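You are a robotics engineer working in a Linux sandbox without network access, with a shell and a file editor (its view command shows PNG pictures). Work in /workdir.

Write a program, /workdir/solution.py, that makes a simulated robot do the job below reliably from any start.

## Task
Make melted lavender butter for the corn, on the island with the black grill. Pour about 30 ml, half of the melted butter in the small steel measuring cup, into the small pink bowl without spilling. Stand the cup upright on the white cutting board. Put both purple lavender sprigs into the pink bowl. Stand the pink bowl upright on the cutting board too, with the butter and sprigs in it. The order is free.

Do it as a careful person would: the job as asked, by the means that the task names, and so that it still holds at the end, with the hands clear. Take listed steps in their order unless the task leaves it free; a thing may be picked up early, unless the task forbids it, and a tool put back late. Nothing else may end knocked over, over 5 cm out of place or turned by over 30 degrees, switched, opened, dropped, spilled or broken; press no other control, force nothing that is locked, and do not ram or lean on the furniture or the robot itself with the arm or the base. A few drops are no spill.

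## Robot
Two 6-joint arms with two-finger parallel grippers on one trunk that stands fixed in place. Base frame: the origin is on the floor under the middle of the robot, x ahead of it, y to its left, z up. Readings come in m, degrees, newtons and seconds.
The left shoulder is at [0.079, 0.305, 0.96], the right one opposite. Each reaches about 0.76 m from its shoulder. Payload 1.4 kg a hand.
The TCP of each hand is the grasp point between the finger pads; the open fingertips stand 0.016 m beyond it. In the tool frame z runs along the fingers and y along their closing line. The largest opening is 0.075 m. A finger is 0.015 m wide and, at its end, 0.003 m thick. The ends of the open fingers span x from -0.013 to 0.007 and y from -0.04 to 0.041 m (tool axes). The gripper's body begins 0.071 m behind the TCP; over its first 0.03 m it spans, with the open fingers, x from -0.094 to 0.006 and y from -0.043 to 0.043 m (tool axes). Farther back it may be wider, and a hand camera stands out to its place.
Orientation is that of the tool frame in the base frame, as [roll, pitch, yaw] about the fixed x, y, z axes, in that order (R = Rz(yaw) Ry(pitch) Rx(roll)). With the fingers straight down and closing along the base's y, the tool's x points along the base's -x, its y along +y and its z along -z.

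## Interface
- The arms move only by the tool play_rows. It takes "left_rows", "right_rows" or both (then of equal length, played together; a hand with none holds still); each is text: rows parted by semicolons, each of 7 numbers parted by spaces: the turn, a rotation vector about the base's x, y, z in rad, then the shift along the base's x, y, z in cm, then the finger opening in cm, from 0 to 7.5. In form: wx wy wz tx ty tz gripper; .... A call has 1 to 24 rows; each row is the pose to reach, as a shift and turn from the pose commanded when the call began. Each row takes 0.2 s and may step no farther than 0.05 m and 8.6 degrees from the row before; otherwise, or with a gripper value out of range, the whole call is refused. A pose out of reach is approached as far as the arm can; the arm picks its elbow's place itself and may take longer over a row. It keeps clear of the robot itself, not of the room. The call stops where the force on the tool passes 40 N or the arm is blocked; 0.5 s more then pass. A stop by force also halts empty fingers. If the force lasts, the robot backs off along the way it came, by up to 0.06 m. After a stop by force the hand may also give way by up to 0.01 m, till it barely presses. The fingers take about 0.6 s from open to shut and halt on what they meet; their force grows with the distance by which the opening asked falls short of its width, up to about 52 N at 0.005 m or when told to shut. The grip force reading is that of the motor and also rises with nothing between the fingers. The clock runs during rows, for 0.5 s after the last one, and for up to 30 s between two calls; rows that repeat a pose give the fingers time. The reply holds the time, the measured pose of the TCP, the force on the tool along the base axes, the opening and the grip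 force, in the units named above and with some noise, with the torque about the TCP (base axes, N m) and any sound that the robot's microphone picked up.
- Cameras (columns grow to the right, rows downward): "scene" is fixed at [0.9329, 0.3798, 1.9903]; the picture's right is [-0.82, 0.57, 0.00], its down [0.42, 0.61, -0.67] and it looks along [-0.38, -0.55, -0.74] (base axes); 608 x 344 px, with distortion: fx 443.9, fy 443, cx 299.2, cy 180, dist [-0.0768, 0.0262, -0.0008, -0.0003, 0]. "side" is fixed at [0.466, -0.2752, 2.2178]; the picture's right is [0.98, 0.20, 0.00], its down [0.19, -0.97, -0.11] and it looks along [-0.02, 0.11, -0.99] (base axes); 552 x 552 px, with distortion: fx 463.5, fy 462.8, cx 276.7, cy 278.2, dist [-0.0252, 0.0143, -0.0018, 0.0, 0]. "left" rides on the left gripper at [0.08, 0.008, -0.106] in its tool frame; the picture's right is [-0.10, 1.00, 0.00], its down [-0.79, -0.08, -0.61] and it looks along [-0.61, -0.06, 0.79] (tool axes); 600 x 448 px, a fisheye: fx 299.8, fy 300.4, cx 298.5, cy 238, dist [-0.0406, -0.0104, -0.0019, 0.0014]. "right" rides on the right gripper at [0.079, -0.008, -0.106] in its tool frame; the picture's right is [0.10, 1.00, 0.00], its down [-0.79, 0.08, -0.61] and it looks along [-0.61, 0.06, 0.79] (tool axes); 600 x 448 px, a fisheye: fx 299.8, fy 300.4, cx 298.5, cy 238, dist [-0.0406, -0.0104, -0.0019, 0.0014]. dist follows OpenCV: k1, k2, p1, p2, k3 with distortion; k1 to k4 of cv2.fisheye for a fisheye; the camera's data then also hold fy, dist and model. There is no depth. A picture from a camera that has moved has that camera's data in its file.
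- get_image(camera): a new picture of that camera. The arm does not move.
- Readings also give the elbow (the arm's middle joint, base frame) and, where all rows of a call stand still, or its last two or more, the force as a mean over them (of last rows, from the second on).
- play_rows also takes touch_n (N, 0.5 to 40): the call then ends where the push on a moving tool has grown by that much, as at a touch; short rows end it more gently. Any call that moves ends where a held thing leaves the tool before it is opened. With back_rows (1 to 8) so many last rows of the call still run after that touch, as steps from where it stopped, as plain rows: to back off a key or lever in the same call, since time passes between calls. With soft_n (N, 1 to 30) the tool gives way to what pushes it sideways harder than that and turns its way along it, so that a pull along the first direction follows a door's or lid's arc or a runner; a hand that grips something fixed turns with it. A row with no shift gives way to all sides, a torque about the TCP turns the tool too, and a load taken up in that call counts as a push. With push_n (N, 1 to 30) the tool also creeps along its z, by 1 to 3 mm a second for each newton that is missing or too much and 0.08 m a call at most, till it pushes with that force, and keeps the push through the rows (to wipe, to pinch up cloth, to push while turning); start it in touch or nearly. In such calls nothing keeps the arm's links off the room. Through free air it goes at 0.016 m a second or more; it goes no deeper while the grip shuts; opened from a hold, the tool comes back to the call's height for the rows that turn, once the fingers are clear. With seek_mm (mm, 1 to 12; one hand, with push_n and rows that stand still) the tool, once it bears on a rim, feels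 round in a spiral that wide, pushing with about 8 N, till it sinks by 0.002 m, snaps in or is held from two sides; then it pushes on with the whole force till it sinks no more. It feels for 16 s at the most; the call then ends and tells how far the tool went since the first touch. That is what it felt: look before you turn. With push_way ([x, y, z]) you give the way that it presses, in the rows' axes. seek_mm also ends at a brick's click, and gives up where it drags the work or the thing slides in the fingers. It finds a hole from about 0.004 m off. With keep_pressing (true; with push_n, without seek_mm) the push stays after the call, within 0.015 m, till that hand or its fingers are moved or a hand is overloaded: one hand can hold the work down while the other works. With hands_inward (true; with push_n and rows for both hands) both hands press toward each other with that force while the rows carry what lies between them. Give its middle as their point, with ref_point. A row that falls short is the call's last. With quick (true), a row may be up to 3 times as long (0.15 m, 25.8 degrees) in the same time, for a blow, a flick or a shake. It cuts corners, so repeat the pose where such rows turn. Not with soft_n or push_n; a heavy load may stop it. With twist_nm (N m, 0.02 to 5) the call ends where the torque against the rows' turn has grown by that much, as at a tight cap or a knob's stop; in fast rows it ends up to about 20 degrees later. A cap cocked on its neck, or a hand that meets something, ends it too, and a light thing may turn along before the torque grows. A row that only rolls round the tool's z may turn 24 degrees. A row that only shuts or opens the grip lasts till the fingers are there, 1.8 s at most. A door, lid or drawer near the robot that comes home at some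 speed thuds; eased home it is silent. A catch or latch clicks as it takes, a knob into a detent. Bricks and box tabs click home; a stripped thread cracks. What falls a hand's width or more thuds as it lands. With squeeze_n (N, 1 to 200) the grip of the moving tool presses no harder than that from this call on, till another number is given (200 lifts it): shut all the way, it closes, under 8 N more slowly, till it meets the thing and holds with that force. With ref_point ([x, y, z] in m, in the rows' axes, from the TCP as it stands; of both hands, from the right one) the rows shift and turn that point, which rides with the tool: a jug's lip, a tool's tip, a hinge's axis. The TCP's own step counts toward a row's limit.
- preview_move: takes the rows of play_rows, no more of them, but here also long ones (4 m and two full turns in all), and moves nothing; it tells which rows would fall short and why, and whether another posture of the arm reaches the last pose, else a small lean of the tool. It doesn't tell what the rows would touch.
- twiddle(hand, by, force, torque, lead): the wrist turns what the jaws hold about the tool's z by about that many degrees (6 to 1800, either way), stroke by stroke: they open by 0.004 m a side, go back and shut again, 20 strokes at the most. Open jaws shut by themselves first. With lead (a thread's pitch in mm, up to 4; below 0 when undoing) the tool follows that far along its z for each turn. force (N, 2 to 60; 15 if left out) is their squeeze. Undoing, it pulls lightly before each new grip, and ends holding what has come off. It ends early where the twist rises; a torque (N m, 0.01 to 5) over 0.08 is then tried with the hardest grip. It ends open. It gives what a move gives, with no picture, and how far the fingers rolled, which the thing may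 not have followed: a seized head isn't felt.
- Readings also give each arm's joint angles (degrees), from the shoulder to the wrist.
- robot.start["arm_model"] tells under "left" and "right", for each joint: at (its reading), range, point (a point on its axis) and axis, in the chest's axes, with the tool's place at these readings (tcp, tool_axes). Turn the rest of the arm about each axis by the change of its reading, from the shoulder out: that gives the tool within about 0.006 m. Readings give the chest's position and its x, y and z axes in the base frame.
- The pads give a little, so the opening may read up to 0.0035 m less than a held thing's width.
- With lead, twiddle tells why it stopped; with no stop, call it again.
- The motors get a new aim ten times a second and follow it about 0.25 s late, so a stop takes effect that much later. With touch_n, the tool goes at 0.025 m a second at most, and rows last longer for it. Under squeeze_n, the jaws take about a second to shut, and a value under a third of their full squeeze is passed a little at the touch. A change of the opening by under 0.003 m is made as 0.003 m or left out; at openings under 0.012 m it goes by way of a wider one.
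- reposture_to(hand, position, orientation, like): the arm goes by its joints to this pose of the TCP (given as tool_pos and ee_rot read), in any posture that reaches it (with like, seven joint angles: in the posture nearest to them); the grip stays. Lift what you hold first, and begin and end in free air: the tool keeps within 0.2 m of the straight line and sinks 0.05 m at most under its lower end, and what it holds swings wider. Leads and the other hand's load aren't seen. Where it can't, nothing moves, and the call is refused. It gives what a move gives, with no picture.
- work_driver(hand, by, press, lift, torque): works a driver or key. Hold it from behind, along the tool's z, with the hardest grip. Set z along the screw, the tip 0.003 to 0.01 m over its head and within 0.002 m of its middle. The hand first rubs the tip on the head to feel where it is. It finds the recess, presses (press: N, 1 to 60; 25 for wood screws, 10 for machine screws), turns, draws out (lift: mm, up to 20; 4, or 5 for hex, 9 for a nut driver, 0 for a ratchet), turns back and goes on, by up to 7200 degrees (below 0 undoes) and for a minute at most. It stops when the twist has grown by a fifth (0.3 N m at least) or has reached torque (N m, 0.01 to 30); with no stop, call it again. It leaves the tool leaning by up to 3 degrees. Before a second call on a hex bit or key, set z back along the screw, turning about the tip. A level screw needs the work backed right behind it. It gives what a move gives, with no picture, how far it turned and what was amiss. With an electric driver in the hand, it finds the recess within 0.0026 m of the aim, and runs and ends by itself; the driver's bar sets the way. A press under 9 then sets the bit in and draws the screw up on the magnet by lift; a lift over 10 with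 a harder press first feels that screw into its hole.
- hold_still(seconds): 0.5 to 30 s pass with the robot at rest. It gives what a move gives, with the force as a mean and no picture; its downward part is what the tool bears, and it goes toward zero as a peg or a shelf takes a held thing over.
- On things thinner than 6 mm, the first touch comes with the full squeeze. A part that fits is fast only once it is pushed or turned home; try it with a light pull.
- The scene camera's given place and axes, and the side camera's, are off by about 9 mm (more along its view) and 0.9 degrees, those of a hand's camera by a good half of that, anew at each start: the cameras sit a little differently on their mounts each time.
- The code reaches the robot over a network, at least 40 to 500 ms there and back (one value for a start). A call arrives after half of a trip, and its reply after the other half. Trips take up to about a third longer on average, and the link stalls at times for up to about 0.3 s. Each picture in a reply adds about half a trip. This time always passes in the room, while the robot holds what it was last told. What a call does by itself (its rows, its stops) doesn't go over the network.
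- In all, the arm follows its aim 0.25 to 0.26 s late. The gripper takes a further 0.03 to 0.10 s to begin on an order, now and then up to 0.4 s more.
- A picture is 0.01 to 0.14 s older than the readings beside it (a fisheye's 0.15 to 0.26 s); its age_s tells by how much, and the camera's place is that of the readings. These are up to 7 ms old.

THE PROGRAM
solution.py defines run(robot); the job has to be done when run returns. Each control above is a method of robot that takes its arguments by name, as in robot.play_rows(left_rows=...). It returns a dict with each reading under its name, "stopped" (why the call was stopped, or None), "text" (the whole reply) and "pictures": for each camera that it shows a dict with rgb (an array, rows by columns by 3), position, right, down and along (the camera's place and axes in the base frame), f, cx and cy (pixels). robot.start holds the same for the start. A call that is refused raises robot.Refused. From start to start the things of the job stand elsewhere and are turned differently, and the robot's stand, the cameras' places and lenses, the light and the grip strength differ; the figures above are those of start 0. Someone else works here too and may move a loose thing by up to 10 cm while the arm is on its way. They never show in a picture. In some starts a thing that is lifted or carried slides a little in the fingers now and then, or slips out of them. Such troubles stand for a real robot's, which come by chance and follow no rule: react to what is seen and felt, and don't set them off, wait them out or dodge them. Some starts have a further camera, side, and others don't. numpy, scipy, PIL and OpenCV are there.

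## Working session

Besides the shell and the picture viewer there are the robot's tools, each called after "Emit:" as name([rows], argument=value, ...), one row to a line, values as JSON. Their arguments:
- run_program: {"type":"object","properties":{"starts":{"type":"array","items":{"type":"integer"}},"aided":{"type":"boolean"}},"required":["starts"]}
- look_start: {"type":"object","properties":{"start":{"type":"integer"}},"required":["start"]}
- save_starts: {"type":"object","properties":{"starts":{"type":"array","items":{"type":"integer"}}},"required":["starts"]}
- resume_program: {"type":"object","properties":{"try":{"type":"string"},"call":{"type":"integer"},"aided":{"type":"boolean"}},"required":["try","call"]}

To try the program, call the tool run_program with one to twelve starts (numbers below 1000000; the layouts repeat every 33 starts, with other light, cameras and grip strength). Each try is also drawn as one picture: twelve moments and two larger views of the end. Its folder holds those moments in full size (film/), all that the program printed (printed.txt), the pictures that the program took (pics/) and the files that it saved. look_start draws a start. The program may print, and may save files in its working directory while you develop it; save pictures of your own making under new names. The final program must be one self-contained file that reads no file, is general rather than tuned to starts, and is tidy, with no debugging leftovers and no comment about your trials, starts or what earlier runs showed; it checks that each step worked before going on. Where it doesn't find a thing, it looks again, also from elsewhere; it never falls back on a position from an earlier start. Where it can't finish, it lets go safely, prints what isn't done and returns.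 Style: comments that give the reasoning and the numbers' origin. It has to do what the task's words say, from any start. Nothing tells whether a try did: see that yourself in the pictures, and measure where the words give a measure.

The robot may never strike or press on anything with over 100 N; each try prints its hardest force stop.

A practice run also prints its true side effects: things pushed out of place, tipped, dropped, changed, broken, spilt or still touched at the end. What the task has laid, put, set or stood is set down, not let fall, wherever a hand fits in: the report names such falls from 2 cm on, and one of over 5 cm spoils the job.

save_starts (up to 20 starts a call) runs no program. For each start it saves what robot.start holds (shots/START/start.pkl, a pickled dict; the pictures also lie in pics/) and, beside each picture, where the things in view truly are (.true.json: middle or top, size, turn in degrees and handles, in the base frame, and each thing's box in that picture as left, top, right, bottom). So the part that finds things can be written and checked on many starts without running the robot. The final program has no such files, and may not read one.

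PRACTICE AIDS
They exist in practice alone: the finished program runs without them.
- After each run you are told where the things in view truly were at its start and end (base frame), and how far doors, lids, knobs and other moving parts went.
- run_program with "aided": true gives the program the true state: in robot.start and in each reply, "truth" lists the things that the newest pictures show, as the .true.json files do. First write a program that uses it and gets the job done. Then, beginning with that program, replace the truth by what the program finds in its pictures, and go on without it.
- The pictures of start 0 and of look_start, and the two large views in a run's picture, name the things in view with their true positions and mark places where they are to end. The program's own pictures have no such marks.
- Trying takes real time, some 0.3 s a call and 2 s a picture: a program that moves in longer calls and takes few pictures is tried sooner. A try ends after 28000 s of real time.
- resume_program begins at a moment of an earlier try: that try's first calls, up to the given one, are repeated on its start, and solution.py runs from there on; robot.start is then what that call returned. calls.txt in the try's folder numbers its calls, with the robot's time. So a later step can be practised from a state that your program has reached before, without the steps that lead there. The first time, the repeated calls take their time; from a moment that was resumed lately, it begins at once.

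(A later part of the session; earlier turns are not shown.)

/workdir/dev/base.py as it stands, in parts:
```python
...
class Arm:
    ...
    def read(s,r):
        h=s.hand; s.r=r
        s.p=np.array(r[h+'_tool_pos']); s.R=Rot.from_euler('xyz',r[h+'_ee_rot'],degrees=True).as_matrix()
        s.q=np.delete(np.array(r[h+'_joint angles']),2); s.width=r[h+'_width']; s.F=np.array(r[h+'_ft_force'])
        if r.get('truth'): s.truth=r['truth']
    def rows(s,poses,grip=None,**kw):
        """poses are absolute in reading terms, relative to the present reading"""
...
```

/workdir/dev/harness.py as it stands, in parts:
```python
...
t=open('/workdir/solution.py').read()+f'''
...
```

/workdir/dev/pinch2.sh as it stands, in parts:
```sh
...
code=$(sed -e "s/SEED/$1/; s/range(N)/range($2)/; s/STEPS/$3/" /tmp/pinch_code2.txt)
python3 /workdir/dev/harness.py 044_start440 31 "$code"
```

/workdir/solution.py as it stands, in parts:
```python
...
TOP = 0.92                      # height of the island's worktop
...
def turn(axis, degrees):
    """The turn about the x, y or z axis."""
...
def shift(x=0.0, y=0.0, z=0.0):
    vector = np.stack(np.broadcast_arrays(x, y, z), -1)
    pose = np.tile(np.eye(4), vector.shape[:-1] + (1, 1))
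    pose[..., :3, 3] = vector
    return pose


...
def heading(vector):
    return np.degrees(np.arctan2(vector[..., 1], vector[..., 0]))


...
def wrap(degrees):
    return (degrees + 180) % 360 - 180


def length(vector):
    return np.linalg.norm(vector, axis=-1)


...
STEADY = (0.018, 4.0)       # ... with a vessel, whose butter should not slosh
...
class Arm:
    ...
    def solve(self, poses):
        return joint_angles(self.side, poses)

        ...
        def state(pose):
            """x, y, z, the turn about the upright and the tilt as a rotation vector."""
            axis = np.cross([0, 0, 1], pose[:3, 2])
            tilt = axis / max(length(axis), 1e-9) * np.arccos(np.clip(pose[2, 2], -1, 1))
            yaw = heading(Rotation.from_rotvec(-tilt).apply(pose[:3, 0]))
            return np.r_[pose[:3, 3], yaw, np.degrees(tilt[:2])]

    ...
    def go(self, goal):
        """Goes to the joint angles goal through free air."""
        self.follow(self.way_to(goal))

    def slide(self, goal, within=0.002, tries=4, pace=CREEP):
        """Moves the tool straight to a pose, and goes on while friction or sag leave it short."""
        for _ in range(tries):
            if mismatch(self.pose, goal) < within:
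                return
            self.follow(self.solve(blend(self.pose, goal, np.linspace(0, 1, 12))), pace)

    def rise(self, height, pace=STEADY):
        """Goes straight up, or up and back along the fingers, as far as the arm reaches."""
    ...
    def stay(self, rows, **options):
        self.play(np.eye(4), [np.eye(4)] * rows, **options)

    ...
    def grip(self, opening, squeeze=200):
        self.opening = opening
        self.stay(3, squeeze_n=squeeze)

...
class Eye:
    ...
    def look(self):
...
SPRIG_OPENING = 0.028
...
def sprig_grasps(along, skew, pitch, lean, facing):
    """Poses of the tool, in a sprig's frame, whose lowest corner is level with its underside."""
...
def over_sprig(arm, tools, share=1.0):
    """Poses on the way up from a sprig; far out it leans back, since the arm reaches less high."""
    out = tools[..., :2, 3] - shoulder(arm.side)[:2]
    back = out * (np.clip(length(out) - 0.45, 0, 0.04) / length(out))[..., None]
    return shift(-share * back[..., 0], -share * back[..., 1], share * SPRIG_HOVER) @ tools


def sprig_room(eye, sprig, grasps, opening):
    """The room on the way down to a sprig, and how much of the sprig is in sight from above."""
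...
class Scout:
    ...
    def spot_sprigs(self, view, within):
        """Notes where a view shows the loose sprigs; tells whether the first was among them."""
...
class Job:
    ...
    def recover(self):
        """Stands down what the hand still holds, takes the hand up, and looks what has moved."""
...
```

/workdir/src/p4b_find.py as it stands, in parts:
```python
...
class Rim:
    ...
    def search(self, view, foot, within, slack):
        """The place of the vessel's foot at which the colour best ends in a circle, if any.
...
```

```bash
cd /workdir; cat dev/grip_test.py; for d in runs/04[5-9]_start440 runs/05*_start440 runs/06*_start440; do echo "== $d: $(grep -m1 -o 'for .* in \[.*\]:' $d/solution.py | tail -1 | cut -c1-150)"; head -c 300 $d/printed.txt | tr '\n' '|' ; echo; done 2>/dev/null | cut -c1-330
```

```text
import sys
steps=sys.argv[1]
open('/workdir/solution.py','w').write(f'''
def run(robot):
    hand='right' if robot.start['right_width']<0.05 else 'left'
    for opening,squeeze,n,dz in {steps}:
        r=robot.play_rows(**{{hand+'_rows':'; '.join([f'0 0 0 0 0 {{dz*(k+1)/n}} {{opening}}' for k in range(n)])}},squeeze_n=squeeze)
        print(opening,squeeze,{{k.replace(hand+'_',''):v for k,v in r.items() if k in ('t',hand+'_tool_pos',hand+'_ft_force',hand+'_width',hand+'_gripper_force') or 'sound' in k or 'hear' in k}},[l for l in r['text'].splitlines() if not l.startswith(('left','right','chest','t:'))])
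''')
== runs/045_start440: 
{'stopped': None, 't': 233.6, 'right_tool_pos': [0.3302, -0.0406, 0.9407], 'right_ee_rot': [-177.3, 22.0, -124.2], 'right_ft_force': [0.0, 2.2, 4.9], 'right_mean force': [0.75, 1.39, 5.55], 'right_torque': [-0.06, 0.16, -0.04], 'right_width': 0.0, 'right_gripper_force': 22.7, 'right_joint angles': [
== runs/046_start440: 
{'t': 276.9, 'right_tool_pos': [0.4708, -0.0695, 1.0476], 'right_ft_force': [-2.5, -1.5, -1.2], 'right_width': 0.0157, 'right_gripper_force': 0.0}|
== runs/047_start440: 
{'t': 307.8, 'right_tool_pos': [0.3924, -0.1515, 0.9345], 'right_ft_force': [-0.7, 0.5, 4.5], 'right_width': 0.0034, 'right_gripper_force': 16.8}|
== runs/048_start440: 
{'t': 304.4, 'right_tool_pos': [0.3919, -0.1515, 0.9345], 'right_ft_force': [0.9, 0.5, 5.4], 'right_width': 0.0127, 'right_gripper_force': 0.6}|
== runs/049_start440: 
{'t': 306.6, 'right_tool_pos': [0.3925, -0.1515, 0.9345], 'right_ft_force': [-2.8, 0.1, 3.8], 'right_width': 0.0036, 'right_gripper_force': 8.5}|
== runs/050_start440: for opening,squeeze,n,dz in [(0.2,6,3,0),(0.2,6,4,2)]:
0.2 6 {'t': 306.6, 'tool_pos': [0.3927, -0.1515, 0.9345], 'ft_force': [-2.6, -1.2, 5.5], 'width': 0.0036, 'gripper_force': 7.8} []|0.2 6 {'t': 307.9, 'tool_pos': [0.3916, -0.1521, 0.9444], 'ft_force': [1.0, 0.0, -0.8], 'width': 0.0036, 'gripper_force': 8.2} []|
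== runs/051_start440: for opening,squeeze,n,dz in [(0.7,200,3,0),(0.4,200,3,0),(0.4,200,4,2)]:
0.7 200 {'t': 305.8, 'tool_pos': [0.392, -0.1513, 0.9345], 'ft_force': [1.6, -0.2, 5.8], 'width': 0.0075, 'gripper_force': 0.2} []|0.4 200 {'t': 307.0, 'tool_pos': [0.3914, -0.1509, 0.9346], 'ft_force': [-1.2, -0.8, 8.0], 'width': 0.0042, 'gripper_force': 48.0} []|0.4 200 {'t': 308.0, 'tool_pos': [0
== runs/052_start440: for opening,squeeze,n,dz in [(0.7,200,3,0),(0.0,200,3,0)]:
0.7 200 {'t': 305.8, 'tool_pos': [0.392, -0.1513, 0.9345], 'ft_force': [1.6, -0.2, 5.8], 'width': 0.0075, 'gripper_force': 0.2} []|0.0 200 {'t': 307.2, 'tool_pos': [0.3928, -0.1505, 0.9348], 'ft_force': [1.6, 0.5, 6.7], 'width': 0.0021, 'gripper_force': 59.6} []|
== runs/053_start440: for opening,squeeze,n,dz in [(0.7,200,3,0),(1.3,200,3,0),(0.6,200,3,0),(1.3,200,3,0),(0.55,200,3,0),(1.3,200,3,0),(0.5,200,3,0),(1.3,200,3,0),(0.5,6,3
0.7 200 {'t': 305.8, 'tool_pos': [0.392, -0.1513, 0.9345], 'ft_force': [1.6, -0.2, 5.8], 'width': 0.0075, 'gripper_force': 0.2} []|1.3 200 {'t': 307.2, 'tool_pos': [0.3927, -0.1512, 0.9348], 'ft_force': [1.1, 0.2, 6.7], 'width': 0.0127, 'gripper_force': 0.1} []|0.6 200 {'t': 308.6, 'tool_pos': [0.39
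== runs/054_start440: for opening,squeeze,n,dz in [(0.5,6,3,0),(0,15,3,0),(0,15,4,2),(0,15,4,4)]:
0.5 6 {'t': 306.5, 'tool_pos': [0.3917, -0.1501, 0.9353], 'ft_force': [-0.8, -1.0, 1.0], 'width': 0.0046, 'gripper_force': 0.9} ['stopped in row 3 (right hand): the held thing left the tool; the commanded pose is now the measured one']|0 15 {'t': 308.4, 'tool_pos': [0.3918, -0.1501, 0.9352], 'ft_for
== runs/055_start440: for k in [k for k in np.argsort(-worth) if room[k] > 0.005][:20]:
12 0 -10 8 127/0 77/1 LEFT 57/1 32/18 32/18|12 0 30 4 133/0 66/1 66/0 31/19 31/19|-12 15 -20 0 131/1 85/1 52/2 LEFT 0/20 0/21|0 0 40 8 131/1 83/1 49/0 25/20 25/18|0 0 0 0 126/0 72/1 46/0 30/18 30/18|0 0 30 0 131/1 83/1 49/1 16/19 16/18|Traceback (most recent call last):|  File "<frozen runpy>", line
== runs/056_start440: for k in [k for k in np.argsort(-worth) if room[k] > 0.005][:20]:
12 0 -10 8 127/0 LEFT 48/0 49/1|12 0 30 4 130/0 55/0 53/0|unseen|-12 15 -20 0 134/0 59/1 59/0|0 0 40 8 129/0 51/0 51/0|-12 15 0 4 133/1 59/0 57/0|0 0 30 0 127/0 48/1 47/1|0 0 30 8 127/0 52/1 52/0|12 0 -10 4 133/0 55/2 55/2|-12 0 30 8 134/0 59/0 59/0|0 0 -10 8 127/0 59/1 59/0|-12 15 -10 0 129/1 57/0 
== runs/057_start440: for k in [k for k in np.argsort(-worth) if room[k] > 0.005][:20]:
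12 0 -20 0 130/1 LEFT 44/35 44/35|12 0 40 0 134/1 55/4 53/3|-12 0 40 -8 133/0 48/3 48/2|unseen|12 0 0 0 127/0 48/3 48/3|unseen|12 15 -20 4 129/0 59/0 59/0|12 0 30 -4 126/0 53/0 53/0|0 0 20 4 134/0 47/0 47/0|12 0 10 0 130/2 LEFT 29/60 29/60|unseen|-12 0 -20 4 130/1 60/0 59/0|unseen|0 15 20 4 130/0 44
== runs/058_start440: for k in [k for k in np.argsort(-worth) if room[k] > 0.005][:20]:
unseen|12 0 -10 8 127/0 42/6 42/6|12 0 30 4 133/1 30/6 30/7|unseen|-12 15 -20 0 131/0 29/6 29/6|unseen|0 0 40 8 129/1 the arm was stopped: stopped in row 1 (right hand): the forc 3/0 1/0|unseen|0 0 0 0 133/0 87/1 18/60|0 0 30 0 133/1 22/6 22/6|unseen|-12 0 30 8 133/0 21/6 21/6|0 0 40 0 133/1 23/5 23
== runs/059_start440: for k in [k for k in np.argsort(-worth) if room[k] > 0.005][:20]:
48 0 10 0 127/0 38/50 46/8|42 0 10 0 127/1 46/8 46/8|36 0 10 0 126/0 38/9 38/9|30 0 10 0 129/1 34/22 34/21|24 0 10 0 135/1 38/8 38/7|unseen|18 0 10 0 127/0 39/6 39/6|12 0 10 0 127/1 27/19 26/19|-12 0 10 0 133/0 0/27 0/26|-24 0 10 0 127/0 0/44 0/45|-36 0 10 0 129/0 5/42 5/42|
== runs/060_start440: for k in [k for k in np.argsort(-worth) if room[k] > 0.005][:20]:
12 0 -10 0 127/0 70/10 70/9 70/9|0 15 20 0 131/0 68/3 42/9 42/9|unseen|0 0 -10 4 133/0 64/0 39/9 39/10|unseen|0 15 -10 0 133/2 66/2 21/29 21/29|12 0 0 0 135/2 66/0 51/10 51/9|unseen|-12 0 10 4 133/1 65/1 14/27 14/26|unseen|12 0 -20 8 135/0 70/0 16/21 16/20|unseen|0 0 -10 8 126/1 72/0 18/10 18/10|uns
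== runs/061_start440: for k in [k for k in np.argsort(-worth) if room[k] > 0.005][:20]:
12 0 -10 0 72/8 72/8 72/8|0 15 20 0 LEFT 59/0 60/0 62/0 38/9 38/9|unseen|0 0 -10 4 59/0 60/0 61/0 36/9 36/9|unseen|0 15 -10 0 57/0 55/1 49/0 31/9 32/9|unseen|12 0 0 0 66/1 56/1 53/1 36/10 36/10|unseen|12 0 -20 8 57/1 55/0 51/0 34/10 34/10|-12 0 40 -8 62/0 64/0 46/0 26/10 26/10|unseen|0 0 -20 0 60/2 
== runs/062_start440: for k in [k for k in np.argsort(-worth) if room[k] > 0.005][:20]:
12 0 -10 0 66/0 68/0 56/0 52/5 52/5 52/4|0 15 20 0 56/0 65/0 64/1 47/2 30/9 30/10|unseen|0 0 -10 4 62/0 49/0 57/0 56/0 0/16 0/16|unseen|0 15 -10 0 62/1 49/0 62/0 59/0 23/9 23/8|unseen|12 0 0 0 68/2 62/5 62/4 64/4|12 0 -20 8 61/0 62/0 52/0 60/0 16/34 16/34|-12 0 40 -8 55/0 52/0 55/0 43/0 18/9 18/10|
== runs/064_start440: 
before [{'centre': [0.393, -0.162, 0.924], 'size': [0.114, 0.008, 0.009], 'yaw': -91.0, 'tilt': 0, 'foot_top_z': [0.92, 0.929]}]|0 6 0.0029 22.1 None|held [{'centre': [0.391, -0.161, 0.924], 'size': [0.114, 0.008, 0.009], 'yaw': -93.0, 'tilt': 0, 'foot_top_z': [0.92, 0.929]}]|2 200 0.0195 0.1 None|o
```

```bash
cd /workdir; cat > dev/grip_test2.py <<'E'
import sys
steps=sys.argv[1]
open('/workdir/solution.py','w').write(f'''
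def run(robot):
    hand='right' if robot.start['right_width']<0.05 else 'left'
    for opening,squeeze,n,dz,push in {steps}:
        extra=dict(push_n=push,push_way=[0,0,-1]) if push else {{}}
        r=robot.play_rows(**{{hand+'_rows':'; '.join([f'0 0 0 0 0 {{dz*(k+1)/n}} {{opening}}' for k in range(n)])}},squeeze_n=squeeze,**extra)
        print(opening,squeeze,push,[r[hand+'_'+k] for k in ('tool_pos','ft_force','width','gripper_force')],r['stopped'])
''')
E
python3 dev/grip_test2.py "[(1.3,200,5,0,10),(0.7,200,3,0,0),(0,200,3,0,0)]"
```

```text
(no output)
```

Emit:
resume_program(try="044_start440", call=165)

```text
start 440: the program ran to its end; ended at 309 s after 3 calls; force stops 0; side effects: lavender sprig broken; lavender sprig is still touched; picture: runs/065_start440/film.png
truly, at the start (base frame, m): measuring cup middle [0.474, -0.272, 0.946], turned -104.0 degrees; small bowl middle [0.482, -0.064, 0.957], turned -90.0 degrees; cutting board top [0.716, -0.302, 0.924], turned 90.0 degrees; lavender sprig middle [0.328, -0.052, 0.924], turned 55.0 degrees; pink bowl top [0.482, -0.064, 0.927], turned -90.0 degrees; lavender sprig middle [0.393, -0.162, 0.924], turned -91.0 degrees; dish towel middle [0.449, -0.604, 0.938], its own corners [[0.524, -0.567, 0.934], [0.523, -0.638, 0.927], [0.542, -0.637, 0.939], [0.554, -0.59, 0.926]], 20% lying open; teaspoon middle [0.325, -0.233, 0.928], turned -83.0 degrees; jar cap middle [0.525, -0.509, 1.032], turned 117.0 degrees; electric grill cord middle [0.449, 0.634, 0.93]; lavender jar middle [0.525, -0.509, 0.976], turned 117.0 degrees; corn cob middle [0.428, 0.198, 1.077], turned -90.0 degrees; corn cob middle [0.504, 0.226, 1.076], turned 90.0 degrees; grill plate middle [0.542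, 0.228, 1.048], turned 90.0 degrees; chicken thigh middle [0.603, 0.318, 1.066]; electric grill plug middle [0.4, 0.833, 1.015], turned 0.0 degrees
truly, at the end (base frame, m): measuring cup middle [0.658, -0.432, 0.95], turned -68.0 degrees; small bowl middle [0.482, -0.064, 0.957], turned -90.0 degrees; cutting board top [0.716, -0.302, 0.924], turned 90.0 degrees; lavender sprig middle [0.481, -0.066, 0.96], turned 43.0 degrees; pink bowl top [0.482, -0.064, 0.927], turned -90.0 degrees; lavender sprig middle [0.391, -0.161, 0.925], turned -92.0 degrees; teaspoon middle [0.325, -0.233, 0.928], turned -83.0 degrees; electric grill cord middle [0.449, 0.634, 0.93]; corn cob middle [0.428, 0.198, 1.077], turned -90.0 degrees; cutting board middle [0.716, -0.302, 0.922], turned 89.0 degrees; corn cob middle [0.504, 0.226, 1.076], turned 90.0 degrees; chicken drumstick middle [0.579, 0.146, 1.066]; lavender jar middle [0.525, -0.509, 0.976], turned 117.0 degrees; grill plate middle [0.542, 0.228, 1.048], turned 90.0 degrees; jar cap middle [0.525, -0.509, 1.032], turned 117.0 degrees; chicken thigh middle [0.603, 0.318, 1.066]
1.3 200 10 [[0.392, -0.1508, 0.9341], [0.7, -2.0, 10.5], 0.0127, 0.2] None
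0.7 200 0 [[0.3922, -0.1505, 0.9341], [0.7, -1.9, 9.9], 0.0078, 0.7] None
0 200 0 [[0.3931, -0.1501, 0.934], [-0.1, -1.1, 9.0], 0.0022, 59.9] None
```

```bash
cd /workdir; python3 dev/grip_test2.py "[(0.7,200,3,0,0),(0.4,200,3,0,0),(0,54,3,0,0),(0,54,3,0,0)]"
```

```text
(no output)
```

Emit:
resume_program(try="044_start440", call=165)

```text
start 440: the program ran to its end; ended at 309 s after 4 calls; force stops 0; side effects: lavender sprig is still touched; picture: runs/066_start440/film.png
truly, at the start (base frame, m): measuring cup middle [0.474, -0.272, 0.946], turned -104.0 degrees; small bowl middle [0.482, -0.064, 0.957], turned -90.0 degrees; cutting board top [0.716, -0.302, 0.924], turned 90.0 degrees; lavender sprig middle [0.328, -0.052, 0.924], turned 55.0 degrees; pink bowl top [0.482, -0.064, 0.927], turned -90.0 degrees; lavender sprig middle [0.393, -0.162, 0.924], turned -91.0 degrees; dish towel middle [0.449, -0.604, 0.938], its own corners [[0.524, -0.567, 0.934], [0.523, -0.638, 0.927], [0.542, -0.637, 0.939], [0.554, -0.59, 0.926]], 20% lying open; teaspoon middle [0.325, -0.233, 0.928], turned -83.0 degrees; jar cap middle [0.525, -0.509, 1.032], turned 117.0 degrees; electric grill cord middle [0.449, 0.634, 0.93]; lavender jar middle [0.525, -0.509, 0.976], turned 117.0 degrees; corn cob middle [0.428, 0.198, 1.077], turned -90.0 degrees; corn cob middle [0.504, 0.226, 1.076], turned 90.0 degrees; grill plate middle [0.542, 0.228, 1.048], turned 90.0 degrees; chicken thigh middle [0.603, 0.318, 1.066]; electric grill plug middle [0.4, 0.833, 1.015], turned 0.0 degrees
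truly, at the end (base frame, m): measuring cup middle [0.658, -0.432, 0.95], turned -68.0 degrees; small bowl middle [0.482, -0.064, 0.957], turned -90.0 degrees; cutting board top [0.716, -0.302, 0.924], turned 90.0 degrees; lavender sprig middle [0.481, -0.066, 0.96], turned 43.0 degrees; pink bowl top [0.482, -0.064, 0.927], turned -90.0 degrees; lavender sprig middle [0.393, -0.162, 0.925], turned -92.0 degrees; teaspoon middle [0.325, -0.233, 0.928], turned -83.0 degrees; electric grill cord middle [0.449, 0.634, 0.93]; corn cob middle [0.428, 0.198, 1.077], turned -90.0 degrees; cutting board middle [0.716, -0.302, 0.922], turned 89.0 degrees; corn cob middle [0.504, 0.226, 1.076], turned 90.0 degrees; chicken drumstick middle [0.579, 0.146, 1.066]; lavender jar middle [0.525, -0.509, 0.976], turned 117.0 degrees; grill plate middle [0.542, 0.228, 1.048], turned 90.0 degrees; jar cap middle [0.525, -0.509, 1.032], turned 117.0 degrees; chicken thigh middle [0.603, 0.318, 1.066]
0.7 200 0 [[0.392, -0.1513, 0.9345], [1.6, -0.2, 5.8], 0.0075, 0.2] None
0.4 200 0 [[0.3914, -0.1509, 0.9346], [-1.2, -0.8, 8.0], 0.0042, 48.0] None
0 54 0 [[0.3944, -0.1503, 0.9348], [0.4, -0.9, 3.6], 0.0031, 42.5] None
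0 54 0 [[0.3944, -0.1503, 0.9347], [1.1, -0.3, 5.1], 0.0031, 42.3] None
```

```bash
cd /workdir; cat > dev/pinch_stats.py <<'E'
import glob,re,numpy as np,sys
lo=int(sys.argv[1]); rows=[]
for f in sorted(glob.glob('/workdir/runs/*_start*/log.txt')):
    n=int(f.split('/')[3][:3])
    if n<lo or 45<=n<=62: continue
    L=open(f).read().splitlines()
    plan=None; pr=None
    for i,l in enumerate(L):
        if 'hover sprig' in l:
            m=re.search(r'lean \[([^\]]*)\]',l)
            plan=[float(x) for x in m.group(1).split()] if m else None
        if '] pressed' in l:
            pr=[float(x) for x in re.search(r'pressed \[([^\]]*)\]',l).group(1).split()]
        m=re.search(r'\] width ([\d.e-]+)',l)
        if m and plan and i+1<len(L) and 'tight' in L[i+1]:
            rows.append((n,int(f.split('start')[1].split('/')[0]),*plan,*[1000*x for x in pr],1000*float(m.group(1)),1000*float(L[i+1].split()[-1])))
R=np.array(rows); print(R.shape)
np.set_printoptions(precision=1,suppress=True,linewidth=200)
for a,p in sorted({(r[2],r[4]) for r in R}):
    w=np.sort(R[(R[:,2]==a)&(R[:,4]==p),-2]); print(a,p,len(w),w)
E
python3 dev/pinch_stats.py 30
```

```text
(172, 11)
-12.0 0.0 1 [5.3]
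-8.0 -20.0 1 [4.8]
-8.0 -10.0 3 [3.6 5.6 5.8]
-7.0 -10.0 1 [3.9]
-7.0 10.0 12 [5.3 5.4 5.5 5.5 5.5 5.6 5.8 6.  6.  6.1 6.1 6.1]
-7.0 20.0 11 [5.6 5.6 5.7 5.8 5.8 5.9 5.9 6.  6.1 6.1 6.2]
-7.0 40.0 13 [0.7 3.7 4.  4.1 5.3 5.4 5.7 5.9 5.9 6.1 6.1 6.1 6.3]
-6.0 20.0 1 [5.9]
-6.0 30.0 9 [5.3 5.3 5.4 5.9 6.  6.1 6.2 6.2 6.3]
-5.0 -20.0 3 [5.6 5.8 6.3]
-5.0 -10.0 1 [6.2]
-5.0 40.0 18 [5.1 5.4 5.5 5.7 5.8 5.8 5.8 5.8 5.9 6.  6.  6.1 6.1 6.1 6.1 6.1 6.2 6.3]
-4.0 -20.0 2 [5.1 5.5]
0.0 -0.0 2 [5.4 5.7]
5.0 40.0 16 [5.  5.1 5.6 5.6 5.8 5.9 6.  6.1 6.1 6.1 6.2 6.2 6.4 6.5 6.6 7.1]
6.0 30.0 13 [2.5 4.8 5.  5.1 5.6 5.8 6.  6.  6.2 6.2 6.5 6.5 6.5]
7.0 10.0 10 [3.2 4.2 4.6 5.4 5.8 6.  6.1 6.2 6.4 6.5]
7.0 20.0 30 [0.  3.5 5.2 5.3 5.4 5.4 5.7 5.8 5.9 5.9 5.9 6.  6.1 6.1 6.1 6.1 6.1 6.2 6.2 6.2 6.2 6.3 6.5 6.5 6.5 6.5 6.5 6.5 6.6 6.7]
7.0 40.0 4 [5.3 5.9 6.  6.5]
8.0 -20.0 2 [4.  6.2]
8.0 -10.0 7 [4.9 5.1 5.3 5.8 5.8 6.1 6.1]
17.0 -20.0 1 [6.1]
19.0 40.0 11 [4.  4.6 4.6 5.7 5.9 6.  6.3 6.4 6.5 6.5 6.5]
```

```bash
cd /workdir; for n in 053 054; do cut -c1-190 runs/${n}_start440/printed.txt | sed "s/'tool_pos'.*'width'/w/"; echo; done; for n in 056 057 060 061 062; do echo == $n; grep -o "for opening, *squeeze, *press in \[[^]]*\]\|STEPS.*" runs/${n}_start440/solution.py | tail -1;  grep -n "in \[(" runs/${n}_start440/solution.py | tail -1; tr '\n' '|' < runs/${n}_start440/printed.txt | cut -c1-700; echo; done; cat /tmp/pinch_code.txt
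```

```text
0.7 200 {'t': 305.8, w: 0.0075, 'gripper_force': 0.2} []
1.3 200 {'t': 307.2, w: 0.0127, 'gripper_force': 0.1} []
0.6 200 {'t': 308.6, w: 0.0065, 'gripper_force': 6.9} []
1.3 200 {'t': 310.0, w: 0.0126, 'gripper_force': 0.2} []
0.55 200 {'t': 311.4, w: 0.0065, 'gripper_force': 7.2} []
1.3 200 {'t': 312.6, w: 0.0135, 'gripper_force': 0.0} []
0.5 200 {'t': 313.8, w: 0.0064, 'gripper_force': 8.2} []
1.3 200 {'t': 315.4, w: 0.0134, 'gripper_force': 0.3} []
0.5 6 {'t': 316.8, w: 0.0064, 'gripper_force': 8.5} []
1.3 200 {'t': 318.0, w: 0.0134, 'gripper_force': 0.0} []
0.45 6 {'t': 319.4, w: 0.0062, 'gripper_force': 8.8} []
0 6 {'t': 320.6, w: 0.0062, 'gripper_force': 9.2} []
0 15 {'t': 322.3, w: 0.0036, 'gripper_force': 18.6} []
0 15 {'t': 323.7, w: 0.0036, 'gripper_force': 17.8} []

0.5 6 {'t': 306.5, w: 0.0046, 'gripper_force': 0.9} ['stopped in row 3 (right hand): the held thing left the tool;
0 15 {'t': 308.4, w: 0.0026, 'gripper_force': 18.6} []
0 15 {'t': 309.8, w: 0.0026, 'gripper_force': 18.9} []
0 15 {'t': 311.2, w: 0.0026, 'gripper_force': 19.7} []

== 056
for opening,squeeze,press in [(0.013,200,1),(0.005,6,0)]
2320:            for opening,squeeze,press in [(0.013,200,1),(0.005,6,0)]:
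12 0 -10 8 127/0 LEFT 48/0 49/1|12 0 30 4 130/0 55/0 53/0|unseen|-12 15 -20 0 134/0 59/1 59/0|0 0 40 8 129/0 51/0 51/0|-12 15 0 4 133/1 59/0 57/0|0 0 30 0 127/0 48/1 47/1|0 0 30 8 127/0 52/1 52/0|12 0 -10 4 133/0 55/2 55/2|-12 0 30 8 134/0 59/0 59/0|0 0 -10 8 127/0 59/1 59/0|-12 15 -10 0 129/1 57/0 57/0|-12 0 30 8 127/0 46/1 46/1|-12 0 0 8 125/0 57/0 57/0|0 0 20 0 127/1 48/0 47/0|trouble a pose was out of the arm's reach|-12 0 40 0 127/1 46/0 46/1|-12 0 0 0 127/1 43/4 43/4|0 0 20 -4 133/0 46/2 46/2|-12 0 10 8 135/0 60/0 60/0|12 0 40 -4 127/0 68/22 68/22|

== 057
for opening,squeeze,press in [(0.013,200,1),(0.005,200,0)]
2320:            for opening,squeeze,press in [(0.013,200,1),(0.005,200,0)]:
12 0 -20 0 130/1 LEFT 44/35 44/35|12 0 40 0 134/1 55/4 53/3|-12 0 40 -8 133/0 48/3 48/2|unseen|12 0 0 0 127/0 48/3 48/3|unseen|12 15 -20 4 129/0 59/0 59/0|12 0 30 -4 126/0 53/0 53/0|0 0 20 4 134/0 47/0 47/0|12 0 10 0 130/2 LEFT 29/60 29/60|unseen|-12 0 -20 4 130/1 60/0 59/0|unseen|0 15 20 4 130/0 44/2 43/2|12 15 0 0 137/2 52/0 52/0|unseen|12 -15 0 0 133/0 49/3 49/2|12 0 30 0 130/0 47/4 47/4|-12 0 10 0 130/1 44/3 44/2|12 0 -20 8 134/1 49/0 49/0|0 -15 0 4 130/1 60/0 59/0|

== 060
for opening,squeeze,press in [(0.013,200,1),(0.0062,200,0),(0,6,0)]
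2320:            for opening,squeeze,press in [(0.013,200,1),(0.0062,200,0),(0,6,0)]:
12 0 -10 0 127/0 70/10 70/9 70/9|0 15 20 0 131/0 68/3 42/9 42/9|unseen|0 0 -10 4 133/0 64/0 39/9 39/10|unseen|0 15 -10 0 133/2 66/2 21/29 21/29|12 0 0 0 135/2 66/0 51/10 51/9|unseen|-12 0 10 4 133/1 65/1 14/27 14/26|unseen|12 0 -20 8 135/0 70/0 16/21 16/20|unseen|0 0 -10 8 126/1 72/0 18/10 18/10|unseen|0 0 -20 0 130/1 62/2 16/30 16/30|unseen|0 0 -20 0 129/2 60/2 16/34 16/33|

== 061
12 0 -10 0 72/8 72/8 72/8|0 15 20 0 LEFT 59/0 60/0 62/0 38/9 38/9|unseen|0 0 -10 4 59/0 60/0 61/0 36/9 36/9|unseen|0 15 -10 0 57/0 55/1 49/0 31/9 32/9|unseen|12 0 0 0 66/1 56/1 53/1 36/10 36/10|unseen|12 0 -20 8 57/1 55/0 51/0 34/10 34/10|-12 0 40 -8 62/0 64/0 46/0 26/10 26/10|unseen|0 0 -20 0 60/2 66/2 57/1 29/10 29/11|unseen|0 0 -20 0 65/2 55/1 52/2 29/11 29/10|unseen|0 0 30 4 60/0 60/0 62/0 21/34 21/34|unseen|0 0 20 8 65/0 51/1 44/1 26/10 26/10|12 0 40 4 55/1 55/1 52/1 32/11 31/9|unseen|0 0 -10 0 49/0 59/0 57/0 27/10 27/10|unseen|0 15 0 4 57/0 55/0 47/0 20/8 20/9|

== 062
12 0 -10 0 66/0 68/0 56/0 52/5 52/5 52/4|0 15 20 0 56/0 65/0 64/1 47/2 30/9 30/10|unseen|0 0 -10 4 62/0 49/0 57/0 56/0 0/16 0/16|unseen|0 15 -10 0 62/1 49/0 62/0 59/0 23/9 23/8|unseen|12 0 0 0 68/2 62/5 62/4 64/4|12 0 -20 8 61/0 62/0 52/0 60/0 16/34 16/34|-12 0 40 -8 55/0 52/0 55/0 43/0 18/9 18/10|

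job.poured=30; w.laid=[0]; w.sprigs=w.sprigs[:1]
rng=np.random.default_rng(SEED); scout=job.scout
for trial in range(N):
    if not w.sprigs: break
    for _ in range(200):
        along,skew,pitch,lean=rng.choice([-0.012,0,0.012]),rng.choice([0,0,0,15,-15]),rng.choice([-20,-10,0,10,20,30,40]),rng.choice([0,0,0,4,-4,8,-8])
        if pitch>20: skew=0
        grasp=sprig_grasps(np.array(along),np.array(skew),np.array(pitch),np.array(lean),np.array(rng.choice([0,180])))
        room,seen=sprig_room(job.eye,w.sprigs[0],grasp,SPRIG_OPENING)
        if room>0.005 and seen>0.5: break
    try:
        arm.opening=SPRIG_OPENING
        arm.go(arm.solve(over_sprig(arm,w.sprigs[0]@grasp)))
        if not scout.spot_sprigs(job.eye.look(),0.1): print("unseen")
        tool=w.sprigs[0]@grasp
        arm.slide(over_sprig(arm,tool,0.35),0.01,1,STEADY)
        arm.slide(shift(z=0.018)@tool,0.0015)
        arm.press(tool[2,3]-0.012)
        out=[]
        def note(): out.append(f"{arm.width*1e4:.0f}/{arm.reply[arm.name+'_gripper_force']:.0f}")
        for opening,squeeze,press in STEPS:
            try:
                arm.grip(opening,squeeze)
                if press: arm.press(tool[2,3]-0.012)
            except Trouble as t: out.append("LEFT" if "left the tool" in str(t) else str(t)[:60])
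            note()
        try:
            arm.slide(shift(z=0.03)@tool,0.004,1,STEADY); note()
            arm.slide(shift(z=0.005)@tool,0.002,2)
        except Trouble: out.append('LOST')
        print(int(along*1000),skew,pitch,lean,*out)
        arm.grip(0.016); arm.rise(0.05)
    except Trouble as t:
        print('trouble',t); job.recover()
```

```bash
cd /workdir; cat dev/harness.py; cat runs/064_start440/solution.py | head -30; cat runs/064_start440/printed.txt
```

```text
"""python3 dev/harness.py RUN VIEW 'code': appends a run() that restores the state saved with that view."""
import pickle,sys,numpy as np,os
run,k,code=sys.argv[1],int(sys.argv[2]),sys.argv[3]
os.system('python3 /workdir/dev/build.py')
d=pickle.load(open(f'/workdir/runs/{run}/my_v{k:03d}.pkl','rb'))
L=lambda a:'np.array('+repr(np.asarray(a).round(5).tolist())+')'
name='right' if d['side']==1 else 'left'
t=open('/workdir/solution.py').read()+f'''
def run(robot):
    job=Job(robot); w=job.world
    w.board={L(d['board'])}; w.grill={L(d['grill'])}; w.posts=list({L(d['posts'])}); w.edge=w.board[0]-0.42; w.unsure=False
    w.at={{{', '.join(repr(n)+':'+L(p) for n,p in d['at'].items())}}}
    w.sprigs=list({L(d['sprigs'])})
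    job.arm=arm=Arm(robot,{name!r},w); arm.offsets={L(d['offsets'])}
    robot.start['pictures']=robot.get_image(camera={name!r})['pictures']
    job.eye=Eye(robot,arm); job.eye.mount={L(d['mount'])}; job.scout=Scout(job.eye); job.scout.handle_known=True
    LOAD={L(d['load']) if d['load'] is not None else None}
'''+''.join('    '+l+'\n' for l in code.split('\n'))
open('/workdir/solution.py','w').write(t)
def run(robot):
    def show(tag):
        r=robot.get_image(camera='side' if 0 else 'right'); t=[{k:v for k,v in t.items() if k not in('box','name')} for t in r['truth'] if 'sprig' in t['name'] and t['centre'][0]<0.44]
        print(tag,t)
    def go(o,s,n=3,dz=0):
        r=robot.play_rows(right_rows='; '.join(f'0 0 0 0 0 {dz*(k+1)/n} {o}' for k in range(n)),squeeze_n=s); print(o,s,r['right_width'],r['right_gripper_force'],r['stopped'])
    show('before'); go(0,6); show('held'); go(2,200); show('open'); go(2,200,3,5); show('up')
before [{'centre': [0.393, -0.162, 0.924], 'size': [0.114, 0.008, 0.009], 'yaw': -91.0, 'tilt': 0, 'foot_top_z': [0.92, 0.929]}]
0 6 0.0029 22.1 None
held [{'centre': [0.391, -0.161, 0.924], 'size': [0.114, 0.008, 0.009], 'yaw': -93.0, 'tilt': 0, 'foot_top_z': [0.92, 0.929]}]
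2 200 0.0195 0.1 None
open [{'centre': [0.385, -0.161, 0.922], 'size': [0.114, 0.008, 0.009], 'yaw': -95.0, 'tilt': 90, 'foot_top_z': [0.918, 0.926]}]
2 200 0.0196 0.1 None
up [{'centre': [0.385, -0.161, 0.922], 'size': [0.114, 0.008, 0.009], 'yaw': -95.0, 'tilt': 90, 'foot_top_z': [0.918, 0.926]}]
```

```bash
cd /workdir; cat > dev/pinch2.txt <<'E'
job.poured=30; w.laid=[0]; w.sprigs=w.sprigs[:1]
rng=np.random.default_rng(SEED); scout=job.scout; home=w.sprigs[0][:3,3].copy()
V=VARIANTS; res={k:[] for k in range(len(V))}; state={}; orig=robot.get_image; tilts=[]
class R:
    def __getattr__(s,n): return getattr(robot,n)
    def get_image(s,**k):
        r=orig(**k); t=[t for t in r['truth'] if 'sprig' in t['name'] and length(np.array(t['centre'][:2])-w.at['bowl'][:2,3])>0.06]
        state['t']=t[0] if t else None; return r
job.eye.robot=R(); done=0
for trial in range(3*COUNT):
    if done>=COUNT: break
    ok=False
    for _ in range(300):
        along,skew,pitch,lean=rng.choice([0,0,0,0.012]),0,rng.choice([-10,10,10,20,20,30,40,40]),rng.choice([0,0,0,0,0,4,-4,8,-8])
        grasp=sprig_grasps(np.array(along),np.array(skew),np.array(pitch),np.array(lean),np.array(rng.choice([0,180])))
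        room,seen=sprig_room(job.eye,w.sprigs[0],grasp,SPRIG_OPENING)
        if room>0.005 and seen>0.5: ok=True; break
    if not ok: print('no grasp'); break
    try:
        arm.opening=SPRIG_OPENING
        arm.go(arm.solve(over_sprig(arm,w.sprigs[0]@grasp)))
        before=w.sprigs[0]
        if not scout.spot_sprigs(job.eye.look(),0.1):
            if state['t'] is None: print('lost'); break
            yaw=min((state['t']['yaw'],state['t']['yaw']+180),key=lambda y:abs(wrap(y-heading(before[:2,0]))))
            w.sprigs[0]=shift(*state['t']['centre'][:2],TOP+0.004)@turn('z',yaw)
        tilt=state['t']['tilt'] if state['t'] else -1; tilts.append(tilt)
        flat=tilt in (0,180) or abs(tilt-90)>60
        tool=w.sprigs[0]@grasp
        arm.slide(over_sprig(arm,tool,0.35),0.01,1,STEADY)
        arm.slide(shift(z=0.018)@tool,0.0015)
        arm.press(tool[2,3]-0.012)
        out=[]; k=done%len(V)
        for opening,squeeze,press in (V[k] if flat else [(0.013,200,3),(0,6,0)]):
            try:
                arm.grip(opening,squeeze)
                if press: arm.stay(4,push_n=press,push_way=[0,0,-1])
            except Trouble as t: out.append("L" if "left the tool" in str(t) else "X")
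            if opening<0.012: out.append(f"{arm.width*1e4:.0f}/{arm.reply[arm.name+'_gripper_force']:.0f}")
        try:
            move=np.r_[(home-w.sprigs[0][:3,3])[:2],0]
            arm.slide(shift(z=0.035)@tool,0.008,1,STEADY)
            arm.slide(shift(*move)@shift(z=0.035)@tool,0.008,1,STEADY)
            w.sprigs[0]=shift(*move)@w.sprigs[0]
        except Trouble: out.append('LOST')
        if flat: res[k].append(('f' if tilt>90 else '')+' '.join(out)); done+=1
        arm.grip(0.028); arm.rise(0.04)
    except Trouble as t:
        print('trouble',t); job.recover()
print(Counter(tilts))
for k in res: print(V[k],'|'.join(res[k]))
E
cat > dev/pinch2.py <<'E'
import sys,subprocess
run,view,seed,count,variants=sys.argv[1:6]
code=open('/workdir/dev/pinch2.txt').read().replace('SEED',seed).replace('COUNT',count).replace('VARIANTS',variants)
subprocess.run(['python3','/workdir/dev/harness.py',run,view,code])
E
python3 dev/pinch2.py 044_start440 31 1 36 "[[(0.013,200,3),(0,6,0),(0,15,0)],[(0.013,200,3),(0.006,200,0),(0,6,0)],[(0.013,200,3),(0,3,0)]]"; tail -5 solution.py
```

```text
        except Trouble as t:
            print('trouble',t); job.recover()
    print(Counter(tilts))
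    for k in res: print(V[k],'|'.join(res[k]))
    
```

Emit:
resume_program(try="044_start440", call=156, aided=true)

```text
start 440: the program ran to its end; ended at 2644 s after 1703 calls; force stops 0; side effects: lavender sprig broken; lavender sprig was let fall 2 cm into its place; picture: runs/067_start440/film.png
truly, at the start (base frame, m): measuring cup middle [0.474, -0.272, 0.946], turned -104.0 degrees; small bowl middle [0.482, -0.064, 0.957], turned -90.0 degrees; cutting board top [0.716, -0.302, 0.924], turned 90.0 degrees; lavender sprig middle [0.328, -0.052, 0.924], turned 55.0 degrees; pink bowl top [0.482, -0.064, 0.927], turned -90.0 degrees; lavender sprig middle [0.393, -0.162, 0.924], turned -91.0 degrees; dish towel middle [0.449, -0.604, 0.938], its own corners [[0.524, -0.567, 0.934], [0.523, -0.638, 0.927], [0.542, -0.637, 0.939], [0.554, -0.59, 0.926]], 20% lying open; teaspoon middle [0.325, -0.233, 0.928], turned -83.0 degrees; jar cap middle [0.525, -0.509, 1.032], turned 117.0 degrees; electric grill cord middle [0.449, 0.634, 0.93]; lavender jar middle [0.525, -0.509, 0.976], turned 117.0 degrees; corn cob middle [0.428, 0.198, 1.077], turned -90.0 degrees; corn cob middle [0.504, 0.226, 1.076], turned 90.0 degrees; grill plate middle [0.542, 0.228, 1.048], turned 90.0 degrees; chicken thigh middle [0.603, 0.318, 1.066]; electric grill plug middle [0.4, 0.833, 1.015], turned 0.0 degrees
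truly, at the end (base frame, m): measuring cup middle [0.658, -0.432, 0.95], turned -68.0 degrees; small bowl middle [0.482, -0.063, 0.957], turned -92.0 degrees; cutting board top [0.716, -0.302, 0.924], turned 90.0 degrees; lavender sprig middle [0.481, -0.064, 0.959], turned 37.0 degrees; pink bowl top [0.482, -0.063, 0.927], turned -92.0 degrees; lavender sprig middle [0.39, -0.152, 0.923], turned 133.0 degrees; teaspoon middle [0.325, -0.233, 0.928], turned -83.0 degrees; electric grill cord middle [0.449, 0.634, 0.93]; corn cob middle [0.428, 0.198, 1.077], turned -90.0 degrees; cutting board middle [0.716, -0.302, 0.922], turned 89.0 degrees; chicken drumstick middle [0.579, 0.146, 1.066]; corn cob middle [0.504, 0.226, 1.076], turned 90.0 degrees; lavender jar middle [0.525, -0.509, 0.976], turned 117.0 degrees; jar cap middle [0.525, -0.509, 1.032], turned 117.0 degrees; grill plate middle [0.542, 0.228, 1.048], turned 90.0 degrees; chicken thigh middle [0.652, 0.141, 1.065]
trouble a pose was out of the arm's reach
trouble a pose was out of the arm's reach
Counter({90: 98, 180: 7, 0: 3})
[(0.013, 200, 3), (0, 6, 0), (0, 15, 0)] 62/7 59/16|f32/8 25/19|0/46 0/46|f27/11 27/11
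[(0.013, 200, 3), (0.006, 200, 0), (0, 6, 0)] fL 59/0 36/9|f68/0 23/29|62/0 20/33
[(0.013, 200, 3), (0, 3, 0)] f32/7|f29/8|f29/7
```

```bash
cd /workdir; python3 - <<'E'
t=open('dev/pinch2.txt').read()
a=t.index("        try:\n            move="); b=t.index("        if flat: res")
t=t[:a]+t[b:]
t=t.replace("        tool=w.sprigs[0]@grasp\n","        if tilt!=0: print('rolled'); break\n        tool=w.sprigs[0]@grasp\n")
t=t.replace("res[k].append(('f' if tilt>90 else '')+' '.join(out))","res[k].append(f'p{pitch}l{lean}a{along*1000:.0f} '+' '.join(out))")
open('dev/pinch2.txt','w').write(t)
E
python3 dev/pinch2.py 044_start440 31 2 24 "[[(0.013,200,3),(0.006,200,0),(0,6,0)]]"
```

```text
(no output)
```

Emit:
resume_program(try="044_start440", call=156, aided=true)

```text
start 440: the program ran to its end; ended at 526 s after 153 calls; force stops 0; side effects: lavender sprig broken; picture: runs/068_start440/film.png
truly, at the start (base frame, m): measuring cup middle [0.474, -0.272, 0.946], turned -104.0 degrees; small bowl middle [0.482, -0.064, 0.957], turned -90.0 degrees; cutting board top [0.716, -0.302, 0.924], turned 90.0 degrees; lavender sprig middle [0.328, -0.052, 0.924], turned 55.0 degrees; pink bowl top [0.482, -0.064, 0.927], turned -90.0 degrees; lavender sprig middle [0.393, -0.162, 0.924], turned -91.0 degrees; dish towel middle [0.449, -0.604, 0.938], its own corners [[0.524, -0.567, 0.934], [0.523, -0.638, 0.927], [0.542, -0.637, 0.939], [0.554, -0.59, 0.926]], 20% lying open; teaspoon middle [0.325, -0.233, 0.928], turned -83.0 degrees; jar cap middle [0.525, -0.509, 1.032], turned 117.0 degrees; electric grill cord middle [0.449, 0.634, 0.93]; lavender jar middle [0.525, -0.509, 0.976], turned 117.0 degrees; corn cob middle [0.428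, 0.198, 1.077], turned -90.0 degrees; corn cob middle [0.504, 0.226, 1.076], turned 90.0 degrees; grill plate middle [0.542, 0.228, 1.048], turned 90.0 degrees; chicken thigh middle [0.603, 0.318, 1.066]; electric grill plug middle [0.4, 0.833, 1.015], turned 0.0 degrees
truly, at the end (base frame, m): measuring cup middle [0.658, -0.432, 0.95], turned -68.0 degrees; small bowl middle [0.482, -0.064, 0.957], turned -90.0 degrees; cutting board top [0.716, -0.302, 0.924], turned 90.0 degrees; lavender sprig middle [0.481, -0.066, 0.96], turned 43.0 degrees; pink bowl top [0.482, -0.064, 0.927], turned -90.0 degrees; lavender sprig middle [0.413, -0.159, 0.922], turned -98.0 degrees; teaspoon middle [0.325, -0.233, 0.928], turned -83.0 degrees; electric grill cord middle [0.449, 0.634, 0.93]; corn cob middle [0.428, 0.198, 1.077], turned -90.0 degrees; cutting board middle [0.716, -0.302, 0.922], turned 89.0 degrees; chicken drumstick middle [0.579, 0.146, 1.066]; jar cap middle [0.525, -0.509, 1.032], turned 117.0 degrees; lavender jar middle [0.525, -0.509, 0.976], turned 117.0 degrees; corn cob middle [0.504, 0.226, 1.076], turned 90.0 degrees; grill plate middle [0.542, 0.228, 1.048], turned 90.0 degrees; chicken thigh middle [0.652, 0.141, 1.065]
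rolled
Counter({0: 9, 90: 1})
[(0.013, 200, 3), (0.006, 200, 0), (0, 6, 0)] p20l8a0 64/6 64/5|p10l8a12 L 66/0 47/8|p20l0a12 56/0 34/10|p40l8a12 51/0 35/9|p40l8a0 55/0 29/10|p-10l0a0 60/1 35/10|p30l0a0 52/1 29/10|p40l0a0 65/2 23/33|p-10l0a0 70/0 26/27
```

```bash
cd /workdir; python3 - <<'E'
t=open('dev/pinch2.txt').read()
t=t.replace("rng.choice([0,0,0,0.012])","0")
t=t.replace("        arm.grip(0.028); arm.rise(0.04)\n","        thin=arm.width<0.0048; arm.grip(0.028); arm.rise(0.04)\n        bad=bad+1 if thin else 0\n        if bad>1: break\n").replace("job.eye.robot=R(); done=0","job.eye.robot=R(); done=bad=0")
open('dev/pinch2.txt','w').write(t)
E
python3 dev/pinch2.py 044_start440 31 3 24 "[[(0.013,200,3),(0,3,0)]]"
```

```text
(no output)
```

Emit:
resume_program(try="044_start440", call=156, aided=true)

```text
start 440: the program ran to its end; ended at 311 s after 18 calls; force stops 0; side effects: none; picture: runs/069_start440/film.png
truly, at the start (base frame, m): measuring cup middle [0.474, -0.272, 0.946], turned -104.0 degrees; small bowl middle [0.482, -0.064, 0.957], turned -90.0 degrees; cutting board top [0.716, -0.302, 0.924], turned 90.0 degrees; lavender sprig middle [0.328, -0.052, 0.924], turned 55.0 degrees; pink bowl top [0.482, -0.064, 0.927], turned -90.0 degrees; lavender sprig middle [0.393, -0.162, 0.924], turned -91.0 degrees; dish towel middle [0.449, -0.604, 0.938], its own corners [[0.524, -0.567, 0.934], [0.523, -0.638, 0.927], [0.542, -0.637, 0.939], [0.554, -0.59, 0.926]], 20% lying open; teaspoon middle [0.325, -0.233, 0.928], turned -83.0 degrees; jar cap middle [0.525, -0.509, 1.032], turned 117.0 degrees; electric grill cord middle [0.449, 0.634, 0.93]; lavender jar middle [0.525, -0.509, 0.976], turned 117.0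 degrees; corn cob middle [0.428, 0.198, 1.077], turned -90.0 degrees; corn cob middle [0.504, 0.226, 1.076], turned 90.0 degrees; grill plate middle [0.542, 0.228, 1.048], turned 90.0 degrees; chicken thigh middle [0.603, 0.318, 1.066]; electric grill plug middle [0.4, 0.833, 1.015], turned 0.0 degrees
truly, at the end (base frame, m): measuring cup middle [0.658, -0.432, 0.95], turned -68.0 degrees; small bowl middle [0.482, -0.064, 0.957], turned -90.0 degrees; cutting board top [0.716, -0.302, 0.924], turned 90.0 degrees; lavender sprig middle [0.481, -0.066, 0.96], turned 43.0 degrees; pink bowl top [0.482, -0.064, 0.927], turned -90.0 degrees; lavender sprig middle [0.402, -0.162, 0.924], turned -93.0 degrees; teaspoon middle [0.325, -0.233, 0.928], turned -83.0 degrees; electric grill cord middle [0.449, 0.634, 0.93]; corn cob middle [0.428, 0.198, 1.077], turned -90.0 degrees; chicken drumstick middle [0.579, 0.146, 1.066]; cutting board middle [0.716, -0.302, 0.922], turned 89.0 degrees; corn cob middle [0.504, 0.226, 1.076], turned 90.0 degrees; jar cap middle [0.525, -0.509, 1.032], turned 117.0 degrees; lavender jar middle [0.525, -0.509, 0.976], turned 117.0 degrees; grill plate middle [0.542, 0.228, 1.048], turned 90.0 degrees; chicken thigh middle [0.652, 0.141, 1.065]
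rolled
Counter({0: 1, 90: 1})
[(0.013, 200, 3), (0, 3, 0)] p-10l0a0 62/8
```

```bash
cd /workdir; python3 - <<'E'
t=open('dev/pinch2.txt').read()
t=t.replace("        if tilt!=0: print('rolled'); break\n","        flat=True\n").replace("f'p{pitch}l{lean}a{along*1000:.0f} '","f't{tilt}p{pitch}l{lean} '")
open('dev/pinch2.txt','w').write(t)
E
python3 dev/pinch2.py 044_start440 31 3 24 "[[(0.013,200,3),(0,3,0)]]"
```

```text
(no output)
```

Emit:
resume_program(try="044_start440", call=156, aided=true)

```text
start 440: the program ran to its end; ended at 382 s after 63 calls; force stops 0; side effects: lavender sprig broken; picture: runs/070_start440/film.png
truly, at the start (base frame, m): measuring cup middle [0.474, -0.272, 0.946], turned -104.0 degrees; small bowl middle [0.482, -0.064, 0.957], turned -90.0 degrees; cutting board top [0.716, -0.302, 0.924], turned 90.0 degrees; lavender sprig middle [0.328, -0.052, 0.924], turned 55.0 degrees; pink bowl top [0.482, -0.064, 0.927], turned -90.0 degrees; lavender sprig middle [0.393, -0.162, 0.924], turned -91.0 degrees; dish towel middle [0.449, -0.604, 0.938], its own corners [[0.524, -0.567, 0.934], [0.523, -0.638, 0.927], [0.542, -0.637, 0.939], [0.554, -0.59, 0.926]], 20% lying open; teaspoon middle [0.325, -0.233, 0.928], turned -83.0 degrees; jar cap middle [0.525, -0.509, 1.032], turned 117.0 degrees; electric grill cord middle [0.449, 0.634, 0.93]; lavender jar middle [0.525, -0.509, 0.976], turned 117.0 degrees; corn cob middle [0.428, 0.198, 1.077], turned -90.0 degrees; corn cob middle [0.504, 0.226, 1.076], turned 90.0 degrees; grill plate middle [0.542, 0.228, 1.048], turned 90.0 degrees; chicken thigh middle [0.603, 0.318, 1.066]; electric grill plug middle [0.4, 0.833, 1.015], turned 0.0 degrees
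truly, at the end (base frame, m): measuring cup middle [0.658, -0.432, 0.95], turned -68.0 degrees; small bowl middle [0.482, -0.064, 0.957], turned -90.0 degrees; cutting board top [0.716, -0.302, 0.924], turned 90.0 degrees; lavender sprig middle [0.481, -0.066, 0.96], turned 43.0 degrees; pink bowl top [0.482, -0.064, 0.927], turned -90.0 degrees; lavender sprig middle [0.428, -0.163, 0.923], turned -101.0 degrees; teaspoon middle [0.325, -0.233, 0.928], turned -83.0 degrees; electric grill cord middle [0.449, 0.634, 0.93]; corn cob middle [0.428, 0.198, 1.077], turned -90.0 degrees; cutting board middle [0.716, -0.302, 0.922], turned 89.0 degrees; lavender jar middle [0.525, -0.509, 0.976], turned 117.0 degrees; jar cap middle [0.525, -0.509, 1.032], turned 117.0 degrees; chicken drumstick middle [0.579, 0.146, 1.066]; corn cob middle [0.504, 0.226, 1.076], turned 90.0 degrees; grill plate middle [0.542, 0.228, 1.048], turned 90.0 degrees; chicken thigh middle [0.603, 0.318, 1.066]
Counter({90: 3, 0: 1})
[(0.013, 200, 3), (0, 3, 0)] t0p-10l0 52/6|t90p-10l0 90/2|t90p20l8 20/7|t90p40l-8 20/8
```

```bash
cd /workdir; python3 dev/grip_test2.py "[(1.3,200,5,0,14),(0,4,3,0,0),(0,4,3,0,0),(0,4,5,0,2),(0,4,3,0,0),(0,4,4,2,0),(0,4,4,2,0)]"
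```

```text
(no output)
```

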